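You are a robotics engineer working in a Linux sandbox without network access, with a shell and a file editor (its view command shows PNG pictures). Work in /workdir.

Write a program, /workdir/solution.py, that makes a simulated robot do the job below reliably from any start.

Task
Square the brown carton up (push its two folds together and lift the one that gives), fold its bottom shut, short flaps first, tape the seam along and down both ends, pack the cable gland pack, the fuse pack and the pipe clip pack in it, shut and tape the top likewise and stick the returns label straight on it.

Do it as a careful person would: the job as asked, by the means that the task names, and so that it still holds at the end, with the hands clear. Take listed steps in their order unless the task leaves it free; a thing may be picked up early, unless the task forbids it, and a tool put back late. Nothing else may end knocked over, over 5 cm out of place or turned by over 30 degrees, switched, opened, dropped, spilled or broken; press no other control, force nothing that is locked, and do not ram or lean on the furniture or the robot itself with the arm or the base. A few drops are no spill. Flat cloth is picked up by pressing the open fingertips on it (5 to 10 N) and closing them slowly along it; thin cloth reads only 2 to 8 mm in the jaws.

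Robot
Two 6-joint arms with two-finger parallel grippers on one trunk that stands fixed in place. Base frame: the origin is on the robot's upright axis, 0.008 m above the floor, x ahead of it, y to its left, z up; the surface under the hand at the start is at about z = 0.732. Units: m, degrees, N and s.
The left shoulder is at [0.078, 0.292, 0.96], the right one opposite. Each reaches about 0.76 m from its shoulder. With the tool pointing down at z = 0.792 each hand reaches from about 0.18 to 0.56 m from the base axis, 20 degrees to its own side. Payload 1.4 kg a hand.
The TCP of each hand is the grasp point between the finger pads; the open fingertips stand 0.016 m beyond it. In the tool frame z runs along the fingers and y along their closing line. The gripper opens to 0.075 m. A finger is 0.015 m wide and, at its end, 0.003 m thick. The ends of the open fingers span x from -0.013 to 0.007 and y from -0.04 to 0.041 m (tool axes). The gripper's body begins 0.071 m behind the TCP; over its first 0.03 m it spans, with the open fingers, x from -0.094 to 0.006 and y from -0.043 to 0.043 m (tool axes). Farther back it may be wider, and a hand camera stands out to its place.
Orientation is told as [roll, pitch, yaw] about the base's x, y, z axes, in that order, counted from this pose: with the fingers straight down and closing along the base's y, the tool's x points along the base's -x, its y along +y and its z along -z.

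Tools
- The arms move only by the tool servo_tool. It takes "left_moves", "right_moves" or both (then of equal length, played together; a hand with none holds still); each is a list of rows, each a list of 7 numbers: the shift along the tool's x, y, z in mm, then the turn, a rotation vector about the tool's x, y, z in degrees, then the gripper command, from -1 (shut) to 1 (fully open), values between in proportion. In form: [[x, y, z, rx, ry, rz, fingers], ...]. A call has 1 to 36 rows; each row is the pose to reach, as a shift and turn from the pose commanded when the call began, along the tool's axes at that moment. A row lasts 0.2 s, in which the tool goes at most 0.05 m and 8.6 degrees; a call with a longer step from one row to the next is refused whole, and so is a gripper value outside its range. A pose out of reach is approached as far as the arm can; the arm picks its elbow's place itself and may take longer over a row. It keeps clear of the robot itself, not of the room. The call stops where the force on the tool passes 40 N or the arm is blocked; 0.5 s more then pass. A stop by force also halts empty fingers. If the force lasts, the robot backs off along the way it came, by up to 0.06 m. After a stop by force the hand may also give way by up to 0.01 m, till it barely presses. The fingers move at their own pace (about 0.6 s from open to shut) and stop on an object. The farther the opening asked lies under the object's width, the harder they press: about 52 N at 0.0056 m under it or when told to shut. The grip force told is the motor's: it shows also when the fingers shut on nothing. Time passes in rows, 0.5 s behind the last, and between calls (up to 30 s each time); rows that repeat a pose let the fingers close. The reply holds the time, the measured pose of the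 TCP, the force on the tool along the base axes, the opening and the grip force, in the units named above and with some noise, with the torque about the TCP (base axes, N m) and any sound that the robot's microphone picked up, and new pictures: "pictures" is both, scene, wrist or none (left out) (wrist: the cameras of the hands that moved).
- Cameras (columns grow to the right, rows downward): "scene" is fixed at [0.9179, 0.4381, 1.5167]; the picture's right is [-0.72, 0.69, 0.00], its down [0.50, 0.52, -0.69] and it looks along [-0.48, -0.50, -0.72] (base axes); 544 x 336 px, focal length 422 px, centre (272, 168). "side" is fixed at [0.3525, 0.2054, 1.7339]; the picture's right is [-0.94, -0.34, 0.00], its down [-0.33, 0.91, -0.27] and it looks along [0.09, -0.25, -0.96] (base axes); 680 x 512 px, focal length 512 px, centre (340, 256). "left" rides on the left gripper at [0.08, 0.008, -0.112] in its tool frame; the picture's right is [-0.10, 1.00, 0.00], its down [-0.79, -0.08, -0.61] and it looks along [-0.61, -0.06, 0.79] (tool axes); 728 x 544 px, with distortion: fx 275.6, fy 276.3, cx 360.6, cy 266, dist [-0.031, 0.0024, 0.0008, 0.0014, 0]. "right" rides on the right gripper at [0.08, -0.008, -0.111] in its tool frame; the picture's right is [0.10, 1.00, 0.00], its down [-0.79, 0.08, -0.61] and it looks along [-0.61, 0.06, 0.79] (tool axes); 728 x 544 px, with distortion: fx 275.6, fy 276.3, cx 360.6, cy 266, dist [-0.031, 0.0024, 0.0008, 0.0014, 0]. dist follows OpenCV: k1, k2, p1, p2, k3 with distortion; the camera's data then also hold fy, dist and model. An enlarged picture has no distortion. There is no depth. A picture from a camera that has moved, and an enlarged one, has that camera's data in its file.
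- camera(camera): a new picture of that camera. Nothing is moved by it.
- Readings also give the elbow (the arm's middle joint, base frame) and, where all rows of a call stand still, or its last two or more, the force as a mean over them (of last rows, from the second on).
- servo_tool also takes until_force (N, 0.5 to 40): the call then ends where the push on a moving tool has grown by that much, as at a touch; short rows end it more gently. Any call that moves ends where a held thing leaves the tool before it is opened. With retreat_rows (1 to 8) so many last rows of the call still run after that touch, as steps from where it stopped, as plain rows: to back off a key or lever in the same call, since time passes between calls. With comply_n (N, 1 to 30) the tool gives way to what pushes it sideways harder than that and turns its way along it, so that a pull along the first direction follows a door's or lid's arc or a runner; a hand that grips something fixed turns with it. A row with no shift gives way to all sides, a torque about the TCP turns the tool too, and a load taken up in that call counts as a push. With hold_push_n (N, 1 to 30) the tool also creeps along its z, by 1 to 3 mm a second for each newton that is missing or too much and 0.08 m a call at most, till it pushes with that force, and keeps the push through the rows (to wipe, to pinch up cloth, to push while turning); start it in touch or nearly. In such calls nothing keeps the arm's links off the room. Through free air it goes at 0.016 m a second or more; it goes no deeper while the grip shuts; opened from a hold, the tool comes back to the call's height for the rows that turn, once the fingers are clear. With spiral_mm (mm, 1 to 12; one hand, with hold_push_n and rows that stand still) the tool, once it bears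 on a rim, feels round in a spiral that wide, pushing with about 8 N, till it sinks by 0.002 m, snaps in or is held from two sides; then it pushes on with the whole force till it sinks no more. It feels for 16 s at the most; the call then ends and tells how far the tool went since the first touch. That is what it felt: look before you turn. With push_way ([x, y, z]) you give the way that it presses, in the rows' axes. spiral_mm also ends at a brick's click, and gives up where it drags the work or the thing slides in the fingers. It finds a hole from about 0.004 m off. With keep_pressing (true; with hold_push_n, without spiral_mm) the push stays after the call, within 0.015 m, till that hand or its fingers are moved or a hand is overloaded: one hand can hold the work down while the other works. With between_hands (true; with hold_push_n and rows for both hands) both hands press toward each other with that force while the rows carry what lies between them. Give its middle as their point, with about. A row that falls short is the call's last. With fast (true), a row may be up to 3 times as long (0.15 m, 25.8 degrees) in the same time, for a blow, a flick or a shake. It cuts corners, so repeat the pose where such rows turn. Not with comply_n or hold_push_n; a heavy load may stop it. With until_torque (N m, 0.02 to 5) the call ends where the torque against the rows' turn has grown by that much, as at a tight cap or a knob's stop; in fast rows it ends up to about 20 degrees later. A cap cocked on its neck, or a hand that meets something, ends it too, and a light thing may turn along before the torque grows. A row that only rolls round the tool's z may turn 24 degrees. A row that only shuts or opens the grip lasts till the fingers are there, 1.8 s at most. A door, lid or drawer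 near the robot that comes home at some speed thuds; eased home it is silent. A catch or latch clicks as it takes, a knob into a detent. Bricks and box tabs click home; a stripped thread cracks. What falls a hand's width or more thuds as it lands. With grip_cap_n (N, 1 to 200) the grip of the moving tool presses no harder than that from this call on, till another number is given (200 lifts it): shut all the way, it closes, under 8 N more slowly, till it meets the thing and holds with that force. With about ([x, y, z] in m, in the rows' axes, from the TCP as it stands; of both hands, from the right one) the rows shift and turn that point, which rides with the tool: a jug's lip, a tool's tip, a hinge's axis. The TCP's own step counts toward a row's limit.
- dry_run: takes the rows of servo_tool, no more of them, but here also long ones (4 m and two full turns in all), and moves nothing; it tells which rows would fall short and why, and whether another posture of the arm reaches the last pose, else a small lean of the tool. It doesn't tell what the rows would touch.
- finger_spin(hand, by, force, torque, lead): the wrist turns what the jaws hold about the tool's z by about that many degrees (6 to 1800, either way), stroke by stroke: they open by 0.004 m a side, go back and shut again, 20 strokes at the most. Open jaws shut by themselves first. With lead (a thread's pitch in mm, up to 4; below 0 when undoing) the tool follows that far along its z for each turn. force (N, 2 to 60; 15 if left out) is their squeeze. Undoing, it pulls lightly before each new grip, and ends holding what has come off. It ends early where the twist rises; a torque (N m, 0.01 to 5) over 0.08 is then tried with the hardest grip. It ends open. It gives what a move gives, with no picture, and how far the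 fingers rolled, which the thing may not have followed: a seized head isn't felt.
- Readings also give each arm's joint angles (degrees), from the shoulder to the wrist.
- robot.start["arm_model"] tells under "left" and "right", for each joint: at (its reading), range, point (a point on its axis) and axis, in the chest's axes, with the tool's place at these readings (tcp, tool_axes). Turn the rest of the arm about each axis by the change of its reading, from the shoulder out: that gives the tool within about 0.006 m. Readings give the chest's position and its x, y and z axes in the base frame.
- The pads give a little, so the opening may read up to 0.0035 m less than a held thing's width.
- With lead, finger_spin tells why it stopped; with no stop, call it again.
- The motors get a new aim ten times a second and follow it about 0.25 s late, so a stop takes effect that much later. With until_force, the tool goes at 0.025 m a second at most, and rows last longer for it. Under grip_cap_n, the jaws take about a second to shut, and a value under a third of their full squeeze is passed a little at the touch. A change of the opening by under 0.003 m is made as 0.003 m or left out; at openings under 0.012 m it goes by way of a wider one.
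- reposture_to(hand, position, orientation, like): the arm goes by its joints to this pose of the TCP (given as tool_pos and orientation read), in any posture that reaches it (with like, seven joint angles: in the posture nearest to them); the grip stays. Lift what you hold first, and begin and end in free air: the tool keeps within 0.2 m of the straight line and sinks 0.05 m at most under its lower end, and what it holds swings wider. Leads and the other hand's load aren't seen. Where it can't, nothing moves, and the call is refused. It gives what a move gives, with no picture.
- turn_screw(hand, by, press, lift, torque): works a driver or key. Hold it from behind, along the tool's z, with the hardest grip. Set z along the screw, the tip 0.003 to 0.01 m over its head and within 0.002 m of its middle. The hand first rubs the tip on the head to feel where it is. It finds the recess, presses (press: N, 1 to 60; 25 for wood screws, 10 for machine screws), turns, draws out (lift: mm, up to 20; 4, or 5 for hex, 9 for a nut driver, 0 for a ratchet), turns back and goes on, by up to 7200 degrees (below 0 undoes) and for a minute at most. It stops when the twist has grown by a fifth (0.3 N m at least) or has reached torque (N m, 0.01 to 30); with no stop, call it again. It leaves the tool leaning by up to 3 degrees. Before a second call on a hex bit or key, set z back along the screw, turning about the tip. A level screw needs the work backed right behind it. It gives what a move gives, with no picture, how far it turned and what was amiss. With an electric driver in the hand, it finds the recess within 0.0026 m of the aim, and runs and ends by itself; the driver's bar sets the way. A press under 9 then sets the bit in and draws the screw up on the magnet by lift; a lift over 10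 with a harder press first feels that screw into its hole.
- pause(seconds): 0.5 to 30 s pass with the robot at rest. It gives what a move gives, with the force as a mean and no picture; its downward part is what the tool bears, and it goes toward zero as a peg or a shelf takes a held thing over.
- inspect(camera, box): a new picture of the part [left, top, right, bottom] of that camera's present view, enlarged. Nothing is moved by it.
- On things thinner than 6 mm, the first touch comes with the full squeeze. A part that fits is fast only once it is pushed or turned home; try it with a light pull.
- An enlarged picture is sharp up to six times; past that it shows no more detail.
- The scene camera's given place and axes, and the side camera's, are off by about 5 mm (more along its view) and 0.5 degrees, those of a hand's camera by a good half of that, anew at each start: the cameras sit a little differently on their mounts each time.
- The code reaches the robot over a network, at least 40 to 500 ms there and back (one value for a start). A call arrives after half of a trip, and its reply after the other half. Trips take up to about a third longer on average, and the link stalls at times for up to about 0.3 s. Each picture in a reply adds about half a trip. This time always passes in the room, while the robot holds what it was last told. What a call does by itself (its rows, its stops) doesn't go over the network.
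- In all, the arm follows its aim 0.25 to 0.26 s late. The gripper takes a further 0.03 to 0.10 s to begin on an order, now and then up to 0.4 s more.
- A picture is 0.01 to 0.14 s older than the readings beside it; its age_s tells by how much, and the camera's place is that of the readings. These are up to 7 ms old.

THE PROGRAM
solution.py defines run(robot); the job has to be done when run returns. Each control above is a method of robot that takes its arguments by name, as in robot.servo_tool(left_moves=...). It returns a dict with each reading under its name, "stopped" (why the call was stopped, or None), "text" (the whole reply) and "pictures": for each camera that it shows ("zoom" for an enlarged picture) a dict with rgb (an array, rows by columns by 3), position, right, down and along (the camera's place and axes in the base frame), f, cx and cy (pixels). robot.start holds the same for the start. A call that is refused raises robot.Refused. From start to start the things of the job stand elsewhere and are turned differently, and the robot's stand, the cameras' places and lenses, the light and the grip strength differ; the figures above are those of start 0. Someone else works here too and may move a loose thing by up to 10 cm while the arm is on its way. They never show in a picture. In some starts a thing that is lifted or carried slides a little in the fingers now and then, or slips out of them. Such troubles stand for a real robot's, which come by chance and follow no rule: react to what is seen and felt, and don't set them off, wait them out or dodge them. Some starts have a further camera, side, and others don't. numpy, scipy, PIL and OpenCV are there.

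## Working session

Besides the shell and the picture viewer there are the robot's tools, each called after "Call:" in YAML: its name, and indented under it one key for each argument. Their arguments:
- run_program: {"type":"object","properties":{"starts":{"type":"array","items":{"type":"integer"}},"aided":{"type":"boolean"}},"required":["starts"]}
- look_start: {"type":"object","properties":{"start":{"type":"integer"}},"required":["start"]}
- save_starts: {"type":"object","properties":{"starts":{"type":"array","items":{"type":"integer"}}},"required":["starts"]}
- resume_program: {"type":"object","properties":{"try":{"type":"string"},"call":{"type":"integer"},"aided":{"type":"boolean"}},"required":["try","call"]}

Start 0 reads:
clock: 0.0
left_tool_pos: [0.3643, 0.1501, 0.9484]
left_orientation: [-0.5, 0.0, -0.1]
left_ft_force: [-0.2, 0.4, 0.3]
left_torque: [-0.03, -0.01, 0.04]
left_finger_gap: 0.075
left_grasp_force: 0.0
left_joint angles: [23.1, 23.8, 0.0, 82.9, 73.2, 89.6, 23.0]
left_elbow: [0.176, 0.2499, 1.2019]
right_tool_pos: [0.3604, -0.1593, 0.9481]
right_orientation: [0.4, 0.0, 0.1]
right_ft_force: [-0.4, -0.3, -1.0]
right_torque: [0.01, 0.02, 0.0]
right_finger_gap: 0.075
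right_grasp_force: 0.1
right_joint angles: [22.1, 22.2, 0.0, 85.2, 72.4, 89.7, 22.0]
right_elbow: [0.1711, -0.2549, 1.2039]
chest position: [0.0001, -0.0001, 0.9599]
chest axes: [[1.0, -0.0003, 0.0], [0.0003, 1.0, 0.0], [0.0, 0.0, 1.0]]
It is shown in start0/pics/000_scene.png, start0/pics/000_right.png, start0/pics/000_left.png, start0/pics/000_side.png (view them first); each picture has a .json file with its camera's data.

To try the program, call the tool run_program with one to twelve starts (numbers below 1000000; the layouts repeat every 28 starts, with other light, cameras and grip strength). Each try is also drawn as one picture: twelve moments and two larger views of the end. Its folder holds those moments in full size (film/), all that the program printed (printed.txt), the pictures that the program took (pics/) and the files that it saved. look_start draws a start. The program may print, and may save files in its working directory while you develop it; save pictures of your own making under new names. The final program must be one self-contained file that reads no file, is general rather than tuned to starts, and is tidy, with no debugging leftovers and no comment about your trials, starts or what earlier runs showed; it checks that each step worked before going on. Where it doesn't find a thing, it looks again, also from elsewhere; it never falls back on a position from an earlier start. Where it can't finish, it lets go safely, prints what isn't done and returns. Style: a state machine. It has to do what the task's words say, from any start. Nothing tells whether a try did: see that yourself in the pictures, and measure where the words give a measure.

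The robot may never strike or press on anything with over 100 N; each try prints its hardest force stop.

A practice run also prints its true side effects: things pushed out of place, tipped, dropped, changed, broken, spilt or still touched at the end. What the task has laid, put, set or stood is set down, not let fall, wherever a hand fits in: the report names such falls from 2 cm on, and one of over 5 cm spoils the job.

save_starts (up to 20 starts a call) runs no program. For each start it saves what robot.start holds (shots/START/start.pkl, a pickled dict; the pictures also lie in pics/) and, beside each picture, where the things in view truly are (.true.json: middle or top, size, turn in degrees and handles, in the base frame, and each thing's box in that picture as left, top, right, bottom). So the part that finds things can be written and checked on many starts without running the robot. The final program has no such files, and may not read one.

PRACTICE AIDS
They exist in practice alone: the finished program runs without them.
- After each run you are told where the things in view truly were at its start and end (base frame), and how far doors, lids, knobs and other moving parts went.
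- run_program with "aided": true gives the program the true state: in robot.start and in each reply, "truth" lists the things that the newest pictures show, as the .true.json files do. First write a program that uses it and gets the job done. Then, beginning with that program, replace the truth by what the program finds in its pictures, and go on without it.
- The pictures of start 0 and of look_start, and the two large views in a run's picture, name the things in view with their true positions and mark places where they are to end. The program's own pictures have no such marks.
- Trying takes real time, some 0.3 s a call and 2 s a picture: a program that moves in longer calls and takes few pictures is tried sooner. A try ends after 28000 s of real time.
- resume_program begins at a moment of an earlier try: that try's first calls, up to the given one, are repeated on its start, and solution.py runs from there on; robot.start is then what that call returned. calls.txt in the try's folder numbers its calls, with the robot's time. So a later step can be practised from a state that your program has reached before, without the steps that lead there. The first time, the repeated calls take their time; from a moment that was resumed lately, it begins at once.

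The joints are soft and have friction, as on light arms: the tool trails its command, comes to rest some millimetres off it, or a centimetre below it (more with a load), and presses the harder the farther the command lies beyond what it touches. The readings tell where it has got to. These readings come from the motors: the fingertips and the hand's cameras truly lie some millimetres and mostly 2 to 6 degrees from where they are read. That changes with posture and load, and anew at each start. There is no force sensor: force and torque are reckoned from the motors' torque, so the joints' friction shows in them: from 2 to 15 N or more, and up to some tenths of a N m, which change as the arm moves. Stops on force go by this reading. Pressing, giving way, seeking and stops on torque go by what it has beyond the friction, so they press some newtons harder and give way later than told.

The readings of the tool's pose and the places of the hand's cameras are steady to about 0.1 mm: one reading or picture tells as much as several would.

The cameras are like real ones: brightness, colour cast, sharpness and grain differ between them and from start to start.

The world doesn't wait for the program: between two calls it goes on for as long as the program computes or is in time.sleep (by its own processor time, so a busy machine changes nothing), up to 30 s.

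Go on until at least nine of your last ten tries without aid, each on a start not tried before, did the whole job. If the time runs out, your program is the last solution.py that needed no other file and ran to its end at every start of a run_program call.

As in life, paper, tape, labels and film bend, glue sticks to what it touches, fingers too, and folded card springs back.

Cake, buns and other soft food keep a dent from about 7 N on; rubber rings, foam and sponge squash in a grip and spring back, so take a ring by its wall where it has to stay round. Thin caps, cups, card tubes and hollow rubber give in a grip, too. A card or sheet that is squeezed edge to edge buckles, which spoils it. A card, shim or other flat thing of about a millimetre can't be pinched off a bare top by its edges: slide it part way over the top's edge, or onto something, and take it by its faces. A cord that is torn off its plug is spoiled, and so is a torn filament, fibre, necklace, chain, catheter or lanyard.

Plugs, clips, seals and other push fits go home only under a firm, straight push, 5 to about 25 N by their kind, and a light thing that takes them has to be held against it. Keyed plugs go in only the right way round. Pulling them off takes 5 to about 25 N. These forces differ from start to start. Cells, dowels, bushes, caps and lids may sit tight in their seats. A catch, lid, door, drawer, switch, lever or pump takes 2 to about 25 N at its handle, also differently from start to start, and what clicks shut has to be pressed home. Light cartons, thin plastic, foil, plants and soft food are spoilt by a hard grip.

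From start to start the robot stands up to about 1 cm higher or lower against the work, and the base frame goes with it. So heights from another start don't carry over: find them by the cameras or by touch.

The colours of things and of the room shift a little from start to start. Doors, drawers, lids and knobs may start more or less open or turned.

```bash
cd /workdir; ls -laR . | head -50; for f in start0/pics/*.json; do echo $f; cat $f; echo; done; nproc; free -g
```

```text
.:
total 16
drwxr-xr-x  4 agent agent 4096 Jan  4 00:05 .
drwxr-xr-x 22 root  root  4096 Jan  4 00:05 ..
drwxr-xr-x  2 agent agent 4096 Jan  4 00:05 pics
drwxr-xr-x  3 agent agent 4096 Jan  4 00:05 start0

./pics:
total 8
drwxr-xr-x 2 agent agent 4096 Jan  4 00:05 .
drwxr-xr-x 4 agent agent 4096 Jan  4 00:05 ..

./start0:
total 12
drwxr-xr-x 3 agent agent 4096 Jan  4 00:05 .
drwxr-xr-x 4 agent agent 4096 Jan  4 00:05 ..
drwxr-xr-x 2 agent agent 4096 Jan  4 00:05 pics

./start0/pics:
total 1888
drwxr-xr-x 2 agent agent   4096 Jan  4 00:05 .
drwxr-xr-x 3 agent agent   4096 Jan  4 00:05 ..
-rw-r--r-- 1 agent agent    277 Jan  1  1970 000_left.json
-rw-r--r-- 1 agent agent 489677 Jan  1  1970 000_left.png
-rw-r--r-- 1 agent agent    270 Jan  1  1970 000_right.json
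-rw-r--r-- 1 agent agent 591355 Jan  1  1970 000_right.png
-rw-r--r-- 1 agent agent    196 Jan  1  1970 000_scene.json
-rw-r--r-- 1 agent agent 332867 Jan  1  1970 000_scene.png
-rw-r--r-- 1 agent agent    196 Jan  1  1970 000_side.json
-rw-r--r-- 1 agent agent 484877 Jan  1  1970 000_side.png
start0/pics/000_left.json
{"position": [0.2844, 0.1587, 1.0604], "right": [0.1001, 0.9949, -0.0087], "down": [0.7866, -0.0738, 0.6131], "along": [0.6094, -0.0682, -0.7899], "f": 275.6, "cx": 360.6, "cy": 266.0, "fy": 276.3, "dist": [-0.031, 0.0024, 0.0008, 0.0014, 0], "model": "radial", "age_s": 0.028}
start0/pics/000_right.json
{"position": [0.2796, -0.1686, 1.0599], "right": [-0.1, 0.995, 0.0063], "down": [0.7861, 0.0751, 0.6136], "along": [0.61, 0.0663, -0.7896], "f": 275.6, "cx": 360.6, "cy": 266.0, "fy": 276.3, "dist": [-0.031, 0.0024, 0.0008, 0.0014, 0], "model": "radial", "age_s": 0.055}
start0/pics/000_scene.json
{"position": [0.9179, 0.4381, 1.5167], "right": [-0.7247, 0.6891, 0.0], "down": [0.4973, 0.523, -0.6922], "along": [-0.477, -0.5016, -0.7217], "f": 421.7, "cx": 272.0, "cy": 168.0, "age_s": 0.042}
start0/pics/000_side.json
{"position": [0.3525, 0.2054, 1.7339], "right": [-0.941, -0.3385, 0.0], "down": [-0.3263, 0.9071, -0.2657], "along": [0.0899, -0.25, -0.9641], "f": 512.1, "cx": 340.0, "cy": 256.0, "age_s": 0.035}
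2
               total        used        free      shared  buff/cache   available
Mem:               3           0           3           0           0           3
Swap:              0           0           0
```

View /workdir/start0/pics/000_scene.png

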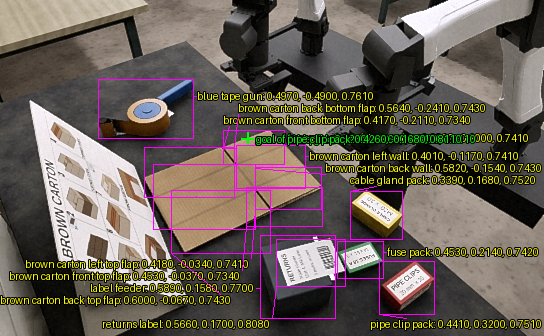

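View /workdir/start0/pics/000_side.png

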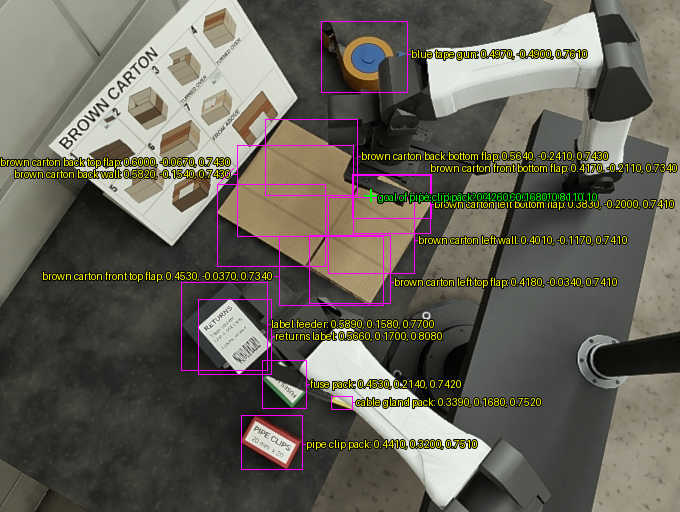

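View /workdir/start0/pics/000_left.png

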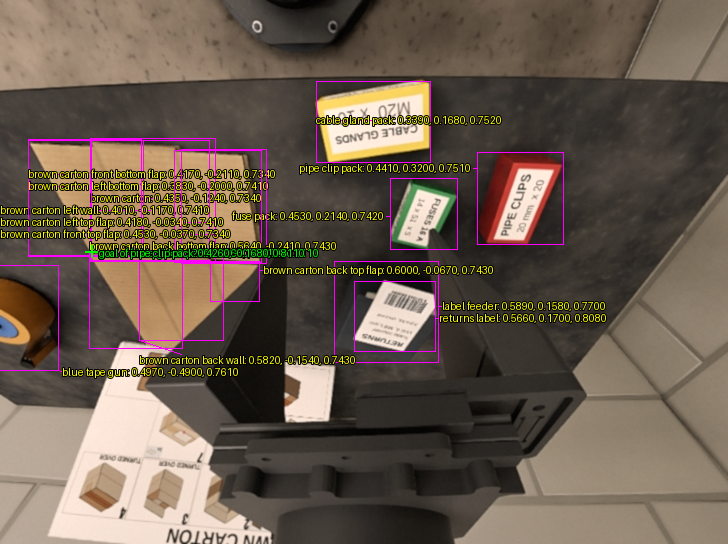

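View /workdir/start0/pics/000_right.png

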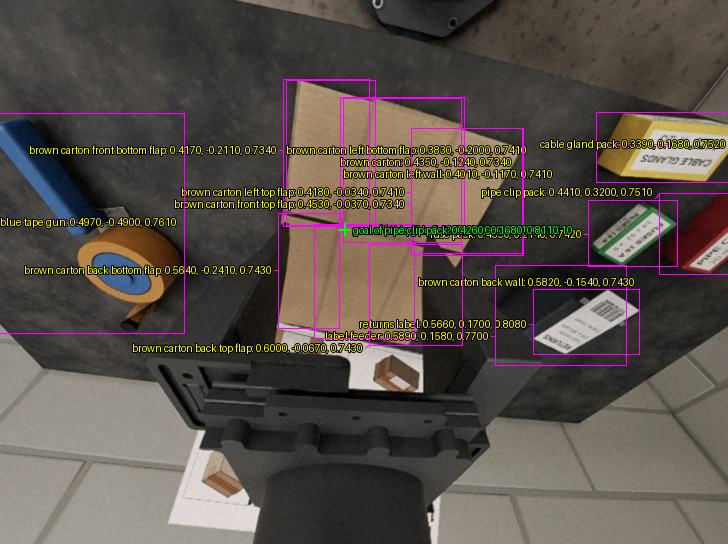

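Call:
save_starts:
  starts: [0,1,2,3,4,5,6,7,8,9,10,11,12,13,14,15,16,17,18,19]

```text
shots/0: start.pkl, pics/000_scene.true.json, pics/000_right.true.json, pics/000_left.true.json, pics/000_side.true.json
shots/1: start.pkl, pics/000_scene.true.json, pics/000_right.true.json, pics/000_left.true.json, pics/000_side.true.json
shots/2: start.pkl, pics/000_scene.true.json, pics/000_right.true.json, pics/000_left.true.json, pics/000_side.true.json
shots/3: start.pkl, pics/000_scene.true.json, pics/000_right.true.json, pics/000_left.true.json, pics/000_side.true.json
shots/4: start.pkl, pics/000_scene.true.json, pics/000_right.true.json, pics/000_left.true.json, pics/000_side.true.json
shots/5: start.pkl, pics/000_scene.true.json, pics/000_right.true.json, pics/000_left.true.json, pics/000_side.true.json
shots/6: start.pkl, pics/000_scene.true.json, pics/000_right.true.json, pics/000_left.true.json, pics/000_side.true.json
shots/7: start.pkl, pics/000_scene.true.json, pics/000_right.true.json, pics/000_left.true.json, pics/000_side.true.json
shots/8: start.pkl, pics/000_scene.true.json, pics/000_right.true.json, pics/000_left.true.json, pics/000_side.true.json
shots/9: start.pkl, pics/000_scene.true.json, pics/000_right.true.json, pics/000_left.true.json, pics/000_side.true.json
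shots/10: start.pkl, pics/000_scene.true.json, pics/000_right.true.json, pics/000_left.true.json, pics/000_side.true.json
shots/11: start.pkl, pics/000_scene.true.json, pics/000_right.true.json, pics/000_left.true.json, pics/000_side.true.json
shots/12: start.pkl, pics/000_scene.true.json, pics/000_right.true.json, pics/000_left.true.json, pics/000_side.true.json
shots/13: start.pkl, pics/000_scene.true.json, pics/000_right.true.json, pics/000_left.true.json, pics/000_side.true.json
shots/14: start.pkl, pics/000_scene.true.json, pics/000_right.true.json, pics/000_left.true.json, pics/000_side.true.json
shots/15: start.pkl, pics/000_scene.true.json, pics/000_right.true.json, pics/000_left.true.json, pics/000_side.true.json
shots/16: start.pkl, pics/000_scene.true.json, pics/000_right.true.json, pics/000_left.true.json, pics/000_side.true.json
shots/17: start.pkl, pics/000_scene.true.json, pics/000_right.true.json, pics/000_left.true.json, pics/000_side.true.json
shots/18: start.pkl, pics/000_scene.true.json, pics/000_right.true.json, pics/000_left.true.json, pics/000_side.true.json
shots/19: start.pkl, pics/000_scene.true.json, pics/000_right.true.json, pics/000_left.true.json, pics/000_side.true.json
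```

Call:
save_starts:
  starts: [20,21,22,23,24,25,26,27,28,29,30,31]

```text
shots/20: start.pkl, pics/000_scene.true.json, pics/000_right.true.json, pics/000_left.true.json, pics/000_side.true.json
shots/21: start.pkl, pics/000_scene.true.json, pics/000_right.true.json, pics/000_left.true.json, pics/000_side.true.json
shots/22: start.pkl, pics/000_scene.true.json, pics/000_right.true.json, pics/000_left.true.json, pics/000_side.true.json
shots/23: start.pkl, pics/000_scene.true.json, pics/000_right.true.json, pics/000_left.true.json, pics/000_side.true.json
shots/24: start.pkl, pics/000_scene.true.json, pics/000_right.true.json, pics/000_left.true.json, pics/000_side.true.json
shots/25: start.pkl, pics/000_scene.true.json, pics/000_right.true.json, pics/000_left.true.json, pics/000_side.true.json
shots/26: start.pkl, pics/000_scene.true.json, pics/000_right.true.json, pics/000_left.true.json, pics/000_side.true.json
shots/27: start.pkl, pics/000_scene.true.json, pics/000_right.true.json, pics/000_left.true.json, pics/000_side.true.json
shots/28: start.pkl, pics/000_scene.true.json, pics/000_right.true.json, pics/000_left.true.json, pics/000_side.true.json
shots/29: start.pkl, pics/000_scene.true.json, pics/000_right.true.json, pics/000_left.true.json, pics/000_side.true.json
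shots/30: start.pkl, pics/000_scene.true.json, pics/000_right.true.json, pics/000_left.true.json, pics/000_side.true.json
shots/31: start.pkl, pics/000_scene.true.json, pics/000_right.true.json, pics/000_left.true.json, pics/000_side.true.json
```

```bash
cd /workdir; ls shots/0 shots/0/pics; cat shots/0/pics/000_scene.true.json; echo; python3 -c "
import pickle
d=pickle.load(open('shots/0/start.pkl','rb'))
for k,v in d.items():
    if k=='pictures':
        for c,p in v.items(): print(c,{a:(b.shape if a=='rgb' else b) for a,b in p.items()})
    else: print(k,':',v)
"; python3 -V; pip list 2>/dev/null
```

```text
shots/0:
pics
start.pkl

shots/0/pics:
000_left.json
000_left.png
000_left.true.json
000_right.json
000_right.png
000_right.true.json
000_scene.json
000_scene.png
000_scene.true.json
000_side.json
000_side.png
000_side.true.json
{"time_s": 0.0, "things": [{"name": "brown carton", "centre": [0.435, -0.124, 0.734], "size": [0.22, 0.101, 0.004], "yaw": -12.0, "tilt": 0, "foot_top_z": [0.732, 0.736]}, {"name": "cable gland pack", "centre": [0.339, 0.168, 0.752], "size": [0.1, 0.054, 0.04], "yaw": -89.0, "tilt": 0, "foot_top_z": [0.732, 0.772], "box": [350, 191, 402, 239]}, {"name": "brown carton inside", "top": [0.426, -0.168, 0.811], "size": [0.208, 0.138], "yaw": -12.0}, {"name": "fuse pack", "centre": [0.453, 0.214, 0.742], "size": [0.078, 0.054, 0.02], "yaw": -22.0, "tilt": 0, "foot_top_z": [0.732, 0.752], "box": [337, 241, 383, 278]}, {"name": "pipe clip pack", "centre": [0.441, 0.32, 0.751], "size": [0.095, 0.05, 0.038], "yaw": 171.0, "tilt": 0, "foot_top_z": [0.732, 0.77], "box": [379, 261, 434, 314]}, {"name": "returns label", "centre": [0.566, 0.17, 0.808], "size": [0.076, 0.114, 0.0], "yaw": -117.0, "tilt": 0, "foot_top_z": [0.807, 0.808], "box": [276, 239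, 345, 286]}, {"name": "brown carton left bottom flap", "centre": [0.383, -0.2, 0.741], "handles": [[0.401, -0.234, 0.741]], "moves": "turns", "axis": [0.98, -0.2, 0.03], "pivot": [0.391, -0.163, 0.741], "now": 0.0, "shut_open": [90.0, 0.0], "box": [223, 130, 284, 164]}, {"name": "brown carton left wall", "centre": [0.401, -0.117, 0.741], "moves": "turns", "axis": [-0.2, -0.98, 0.0], "pivot": [0.474, -0.132, 0.742], "now": 2.0, "shut_open": [90.0, 0.0], "box": [236, 145, 305, 188]}, {"name": "brown carton front bottom flap", "centre": [0.417, -0.211, 0.734], "handles": [[0.376, -0.233, 0.734]], "moves": "turns", "axis": [-0.98, 0.2, 0.0], "pivot": [0.425, -0.174, 0.734], "now": 0.0, "shut_open": [90.0, 0.0], "box": [223, 148, 236, 164]}, {"name": "brown carton left top flap", "centre": [0.418, -0.034, 0.741], "handles": [[0.424, -0.005, 0.741]], "moves": "turns", "axis": [-0.98, 0.2, -0.03], "pivot": [0.41, -0.071, 0.741], "now": 0.0, "shut_open": [90.0, 0.0], "box": [255, 167, 321, 209]}, {"name": "brown carton front top flap", "centre": [0.453, -0.037, 0.734], "handles": [[0.459, -0.008, 0.734]], "moves": "turns", "axis": [0.98, -0.2, 0.0], "pivot": [0.445, -0.074, 0.734], "now": 0.0, "shut_open": [90.0, 0.0], "box": [246, 187, 322, 226]}, {"name": "label feeder", "centre": [0.589, 0.158, 0.77], "size": [0.12, 0.118, 0.075], "yaw": -117.0, "tilt": 0, "foot_top_z": [0.732, 0.807], "box": [260, 235, 335, 318]}, {"name": "brown carton back bottom flap", "centre": [0.564, -0.241, 0.743], "handles": [[0.593, -0.278, 0.743]], "moves": "turns", "axis": [0.98, -0.2, 0.0], "pivot": [0.572, -0.204, 0.743], "now": 0.0, "shut_open": [90.0, 0.0], "box": [144, 147, 234, 197]}, {"name": "brown carton back wall", "centre": [0.582, -0.154, 0.743], "moves": "turns", "axis": [-0.2, -0.98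, 0.0], "pivot": [0.69, -0.177, 0.741], "now": 178.0, "shut_open": [90.0, 0.0], "box": [153, 164, 255, 229]}, {"name": "brown carton back top flap", "centre": [0.6, -0.067, 0.743], "handles": [[0.606, -0.038, 0.743]], "moves": "turns", "axis": [-0.98, 0.2, 0.0], "pivot": [0.592, -0.105, 0.743], "now": 0.0, "shut_open": [90.0, 0.0], "box": [171, 190, 270, 253]}, {"name": "blue tape gun", "centre": [0.497, -0.49, 0.761], "size": [0.307, 0.125, 0.058], "yaw": 8.0, "tilt": 0, "foot_top_z": [0.732, 0.79], "handles": [[0.407, -0.521, 0.761]], "box": [98, 79, 193, 138]}]}
stopped : None
text : clock: 0.0
left_tool_pos: [0.3643, 0.1501, 0.9484]
left_orientation: [-0.5, 0.0, -0.1]
left_ft_force: [-0.2, 0.4, 0.3]
left_torque: [-0.03, -0.01, 0.04]
left_finger_gap: 0.075
left_grasp_force: 0.0
left_joint angles: [23.1, 23.8, 0.0, 82.9, 73.2, 89.6, 23.0]
left_elbow: [0.176, 0.2499, 1.2019]
right_tool_pos: [0.3604, -0.1593, 0.9481]
right_orientation: [0.4, 0.0, 0.1]
right_ft_force: [-0.4, -0.3, -1.0]
right_torque: [0.01, 0.02, 0.0]
right_finger_gap: 0.075
right_grasp_force: 0.1
right_joint angles: [22.1, 22.2, 0.0, 85.2, 72.4, 89.7, 22.0]
right_elbow: [0.1711, -0.2549, 1.2039]
chest position: [0.0001, -0.0001, 0.9599]
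chest axes: [[1.0, -0.0003, 0.0], [0.0003, 1.0, 0.0], [0.0, 0.0, 1.0]]
clock : 0.0
left_tool_pos : [0.3643, 0.1501, 0.9484]
left_orientation : [-0.5, 0.0, -0.1]
left_ft_force : [-0.2, 0.4, 0.3]
left_torque : [-0.03, -0.01, 0.04]
left_finger_gap : 0.075
left_grasp_force : 0.0
left_joint angles : [23.1, 23.8, 0.0, 82.9, 73.2, 89.6, 23.0]
left_elbow : [0.176, 0.2499, 1.2019]
right_tool_pos : [0.3604, -0.1593, 0.9481]
right_orientation : [0.4, 0.0, 0.1]
right_ft_force : [-0.4, -0.3, -1.0]
right_torque : [0.01, 0.02, 0.0]
right_finger_gap : 0.075
right_grasp_force : 0.1
right_joint angles : [22.1, 22.2, 0.0, 85.2, 72.4, 89.7, 22.0]
right_elbow : [0.1711, -0.2549, 1.2039]
chest position : [0.0001, -0.0001, 0.9599]
chest axes : [[1.0, -0.0003, 0.0], [0.0003, 1.0, 0.0], [0.0, 0.0, 1.0]]
scene {'position': array([0.9179, 0.4381, 1.5167]), 'right': array([-0.7247,  0.6891,  0.    ]), 'down': array([ 0.4973,  0.523 , -0.6922]), 'along': array([-0.477 , -0.5016, -0.7217]), 'f': 421.7, 'cx': 272.0, 'cy': 168.0, 'age_s': 0.042, 'rgb': (336, 544, 3)}
right {'position': array([ 0.2796, -0.1686,  1.0599]), 'right': array([-0.1   ,  0.995 ,  0.0063]), 'down': array([0.7861, 0.0751, 0.6136]), 'along': array([ 0.61  ,  0.0663, -0.7896]), 'f': 275.6, 'cx': 360.6, 'cy': 266.0, 'fy': 276.3, 'dist': array([-0.031 ,  0.0024,  0.0008,  0.0014,  0.    ]), 'model': 'radial', 'age_s': 0.055, 'rgb': (544, 728, 3)}
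left {'position': array([0.2844, 0.1587, 1.0604]), 'right': array([ 0.1001,  0.9949, -0.0087]), 'down': array([ 0.7866, -0.0738,  0.6131]), 'along': array([ 0.6094, -0.0682, -0.7899]), 'f': 275.6, 'cx': 360.6, 'cy': 266.0, 'fy': 276.3, 'dist': array([-0.031 ,  0.0024,  0.0008,  0.0014,  0.    ]), 'model': 'radial', 'age_s': 0.028, 'rgb': (544, 728, 3)}
side {'position': array([0.3525, 0.2054, 1.7339]), 'right': array([-0.941 , -0.3385,  0.    ]), 'down': array([-0.3263,  0.9071, -0.2657]), 'along': array([ 0.0899, -0.25  , -0.9641]), 'f': 512.1, 'cx': 340.0, 'cy': 256.0, 'age_s': 0.035, 'rgb': (512, 680, 3)}
arm_model : {'left': {'at': [23.12, 23.75, 0.0, 82.92, 73.15, 89.56, 22.99], 'range': [[-148.0, 173.0], [-88.0, 118.0], [0.0, 0.0], [2.0, 175.0], [-88.0, 88.0], [2.0, 178.0], [-118.0, 118.0]], 'point': [[0.06, 0.3, -0.0409], [0.0784, 0.2921, 0.0], [0.0784, 0.2921, 0.0], [0.1762, 0.2504, 0.2416], [0.4079, 0.1515, 0.2288], [0.4444, 0.1359, 0.1549], [0.4081, 0.1511, 0.1195]], 'axis': [[0.0, 0.0, -1.0], [0.3926, 0.9197, 0.0], [0.0, 0.0, 0.0], [0.3926, 0.9197, 0.0], [0.3926, 0.9197, 0.0], [0.9197, -0.3926, 0.003], [0.0003, 0.0082, 1.0]], 'slides': [False, False, False, False, False, False, False], 'tcp': [0.364, 0.1501, -0.0115], 'tool_axes': [[-1.0, 0.0023, 0.0003], [0.0023, 1.0, -0.0082], [-0.0003, -0.0082, -1.0]]}, 'right': {'at': [22.12, 22.22, 0.0, 85.17, 72.44, 89.65, 21.96], 'range': [[-148.0, 173.0], [-88.0, 118.0], [0.0, 0.0], [2.0, 175.0], [-88.0, 88.0], [2.0, 178.0], [-118.0, 118.0]], 'point': [[0.06, -0.3, -0.0409], [0.0785, -0.2924, 0.0], [0.0785, -0.2924, 0.0], [0.171, -0.2548, 0.2444], [0.4042, -0.16, 0.2284], [0.441, -0.1451, 0.1545], [0.4044, -0.1597, 0.1191]], 'axis': [[0.0, 0.0, 1.0], [-0.3766, 0.9264, 0.0], [0.0, 0.0, 0.0], [-0.3766, 0.9264, 0.0], [-0.3766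, 0.9264, 0.0], [-0.9264, -0.3766, -0.0029], [0.0004, 0.0067, -1.0]], 'slides': [False, False, False, False, False, False, False], 'tcp': [0.3605, -0.159, -0.0119], 'tool_axes': [[-1.0, -0.0028, -0.0004], [-0.0028, 1.0, 0.0067], [0.0004, 0.0067, -1.0]]}}
Python 3.13.15
```

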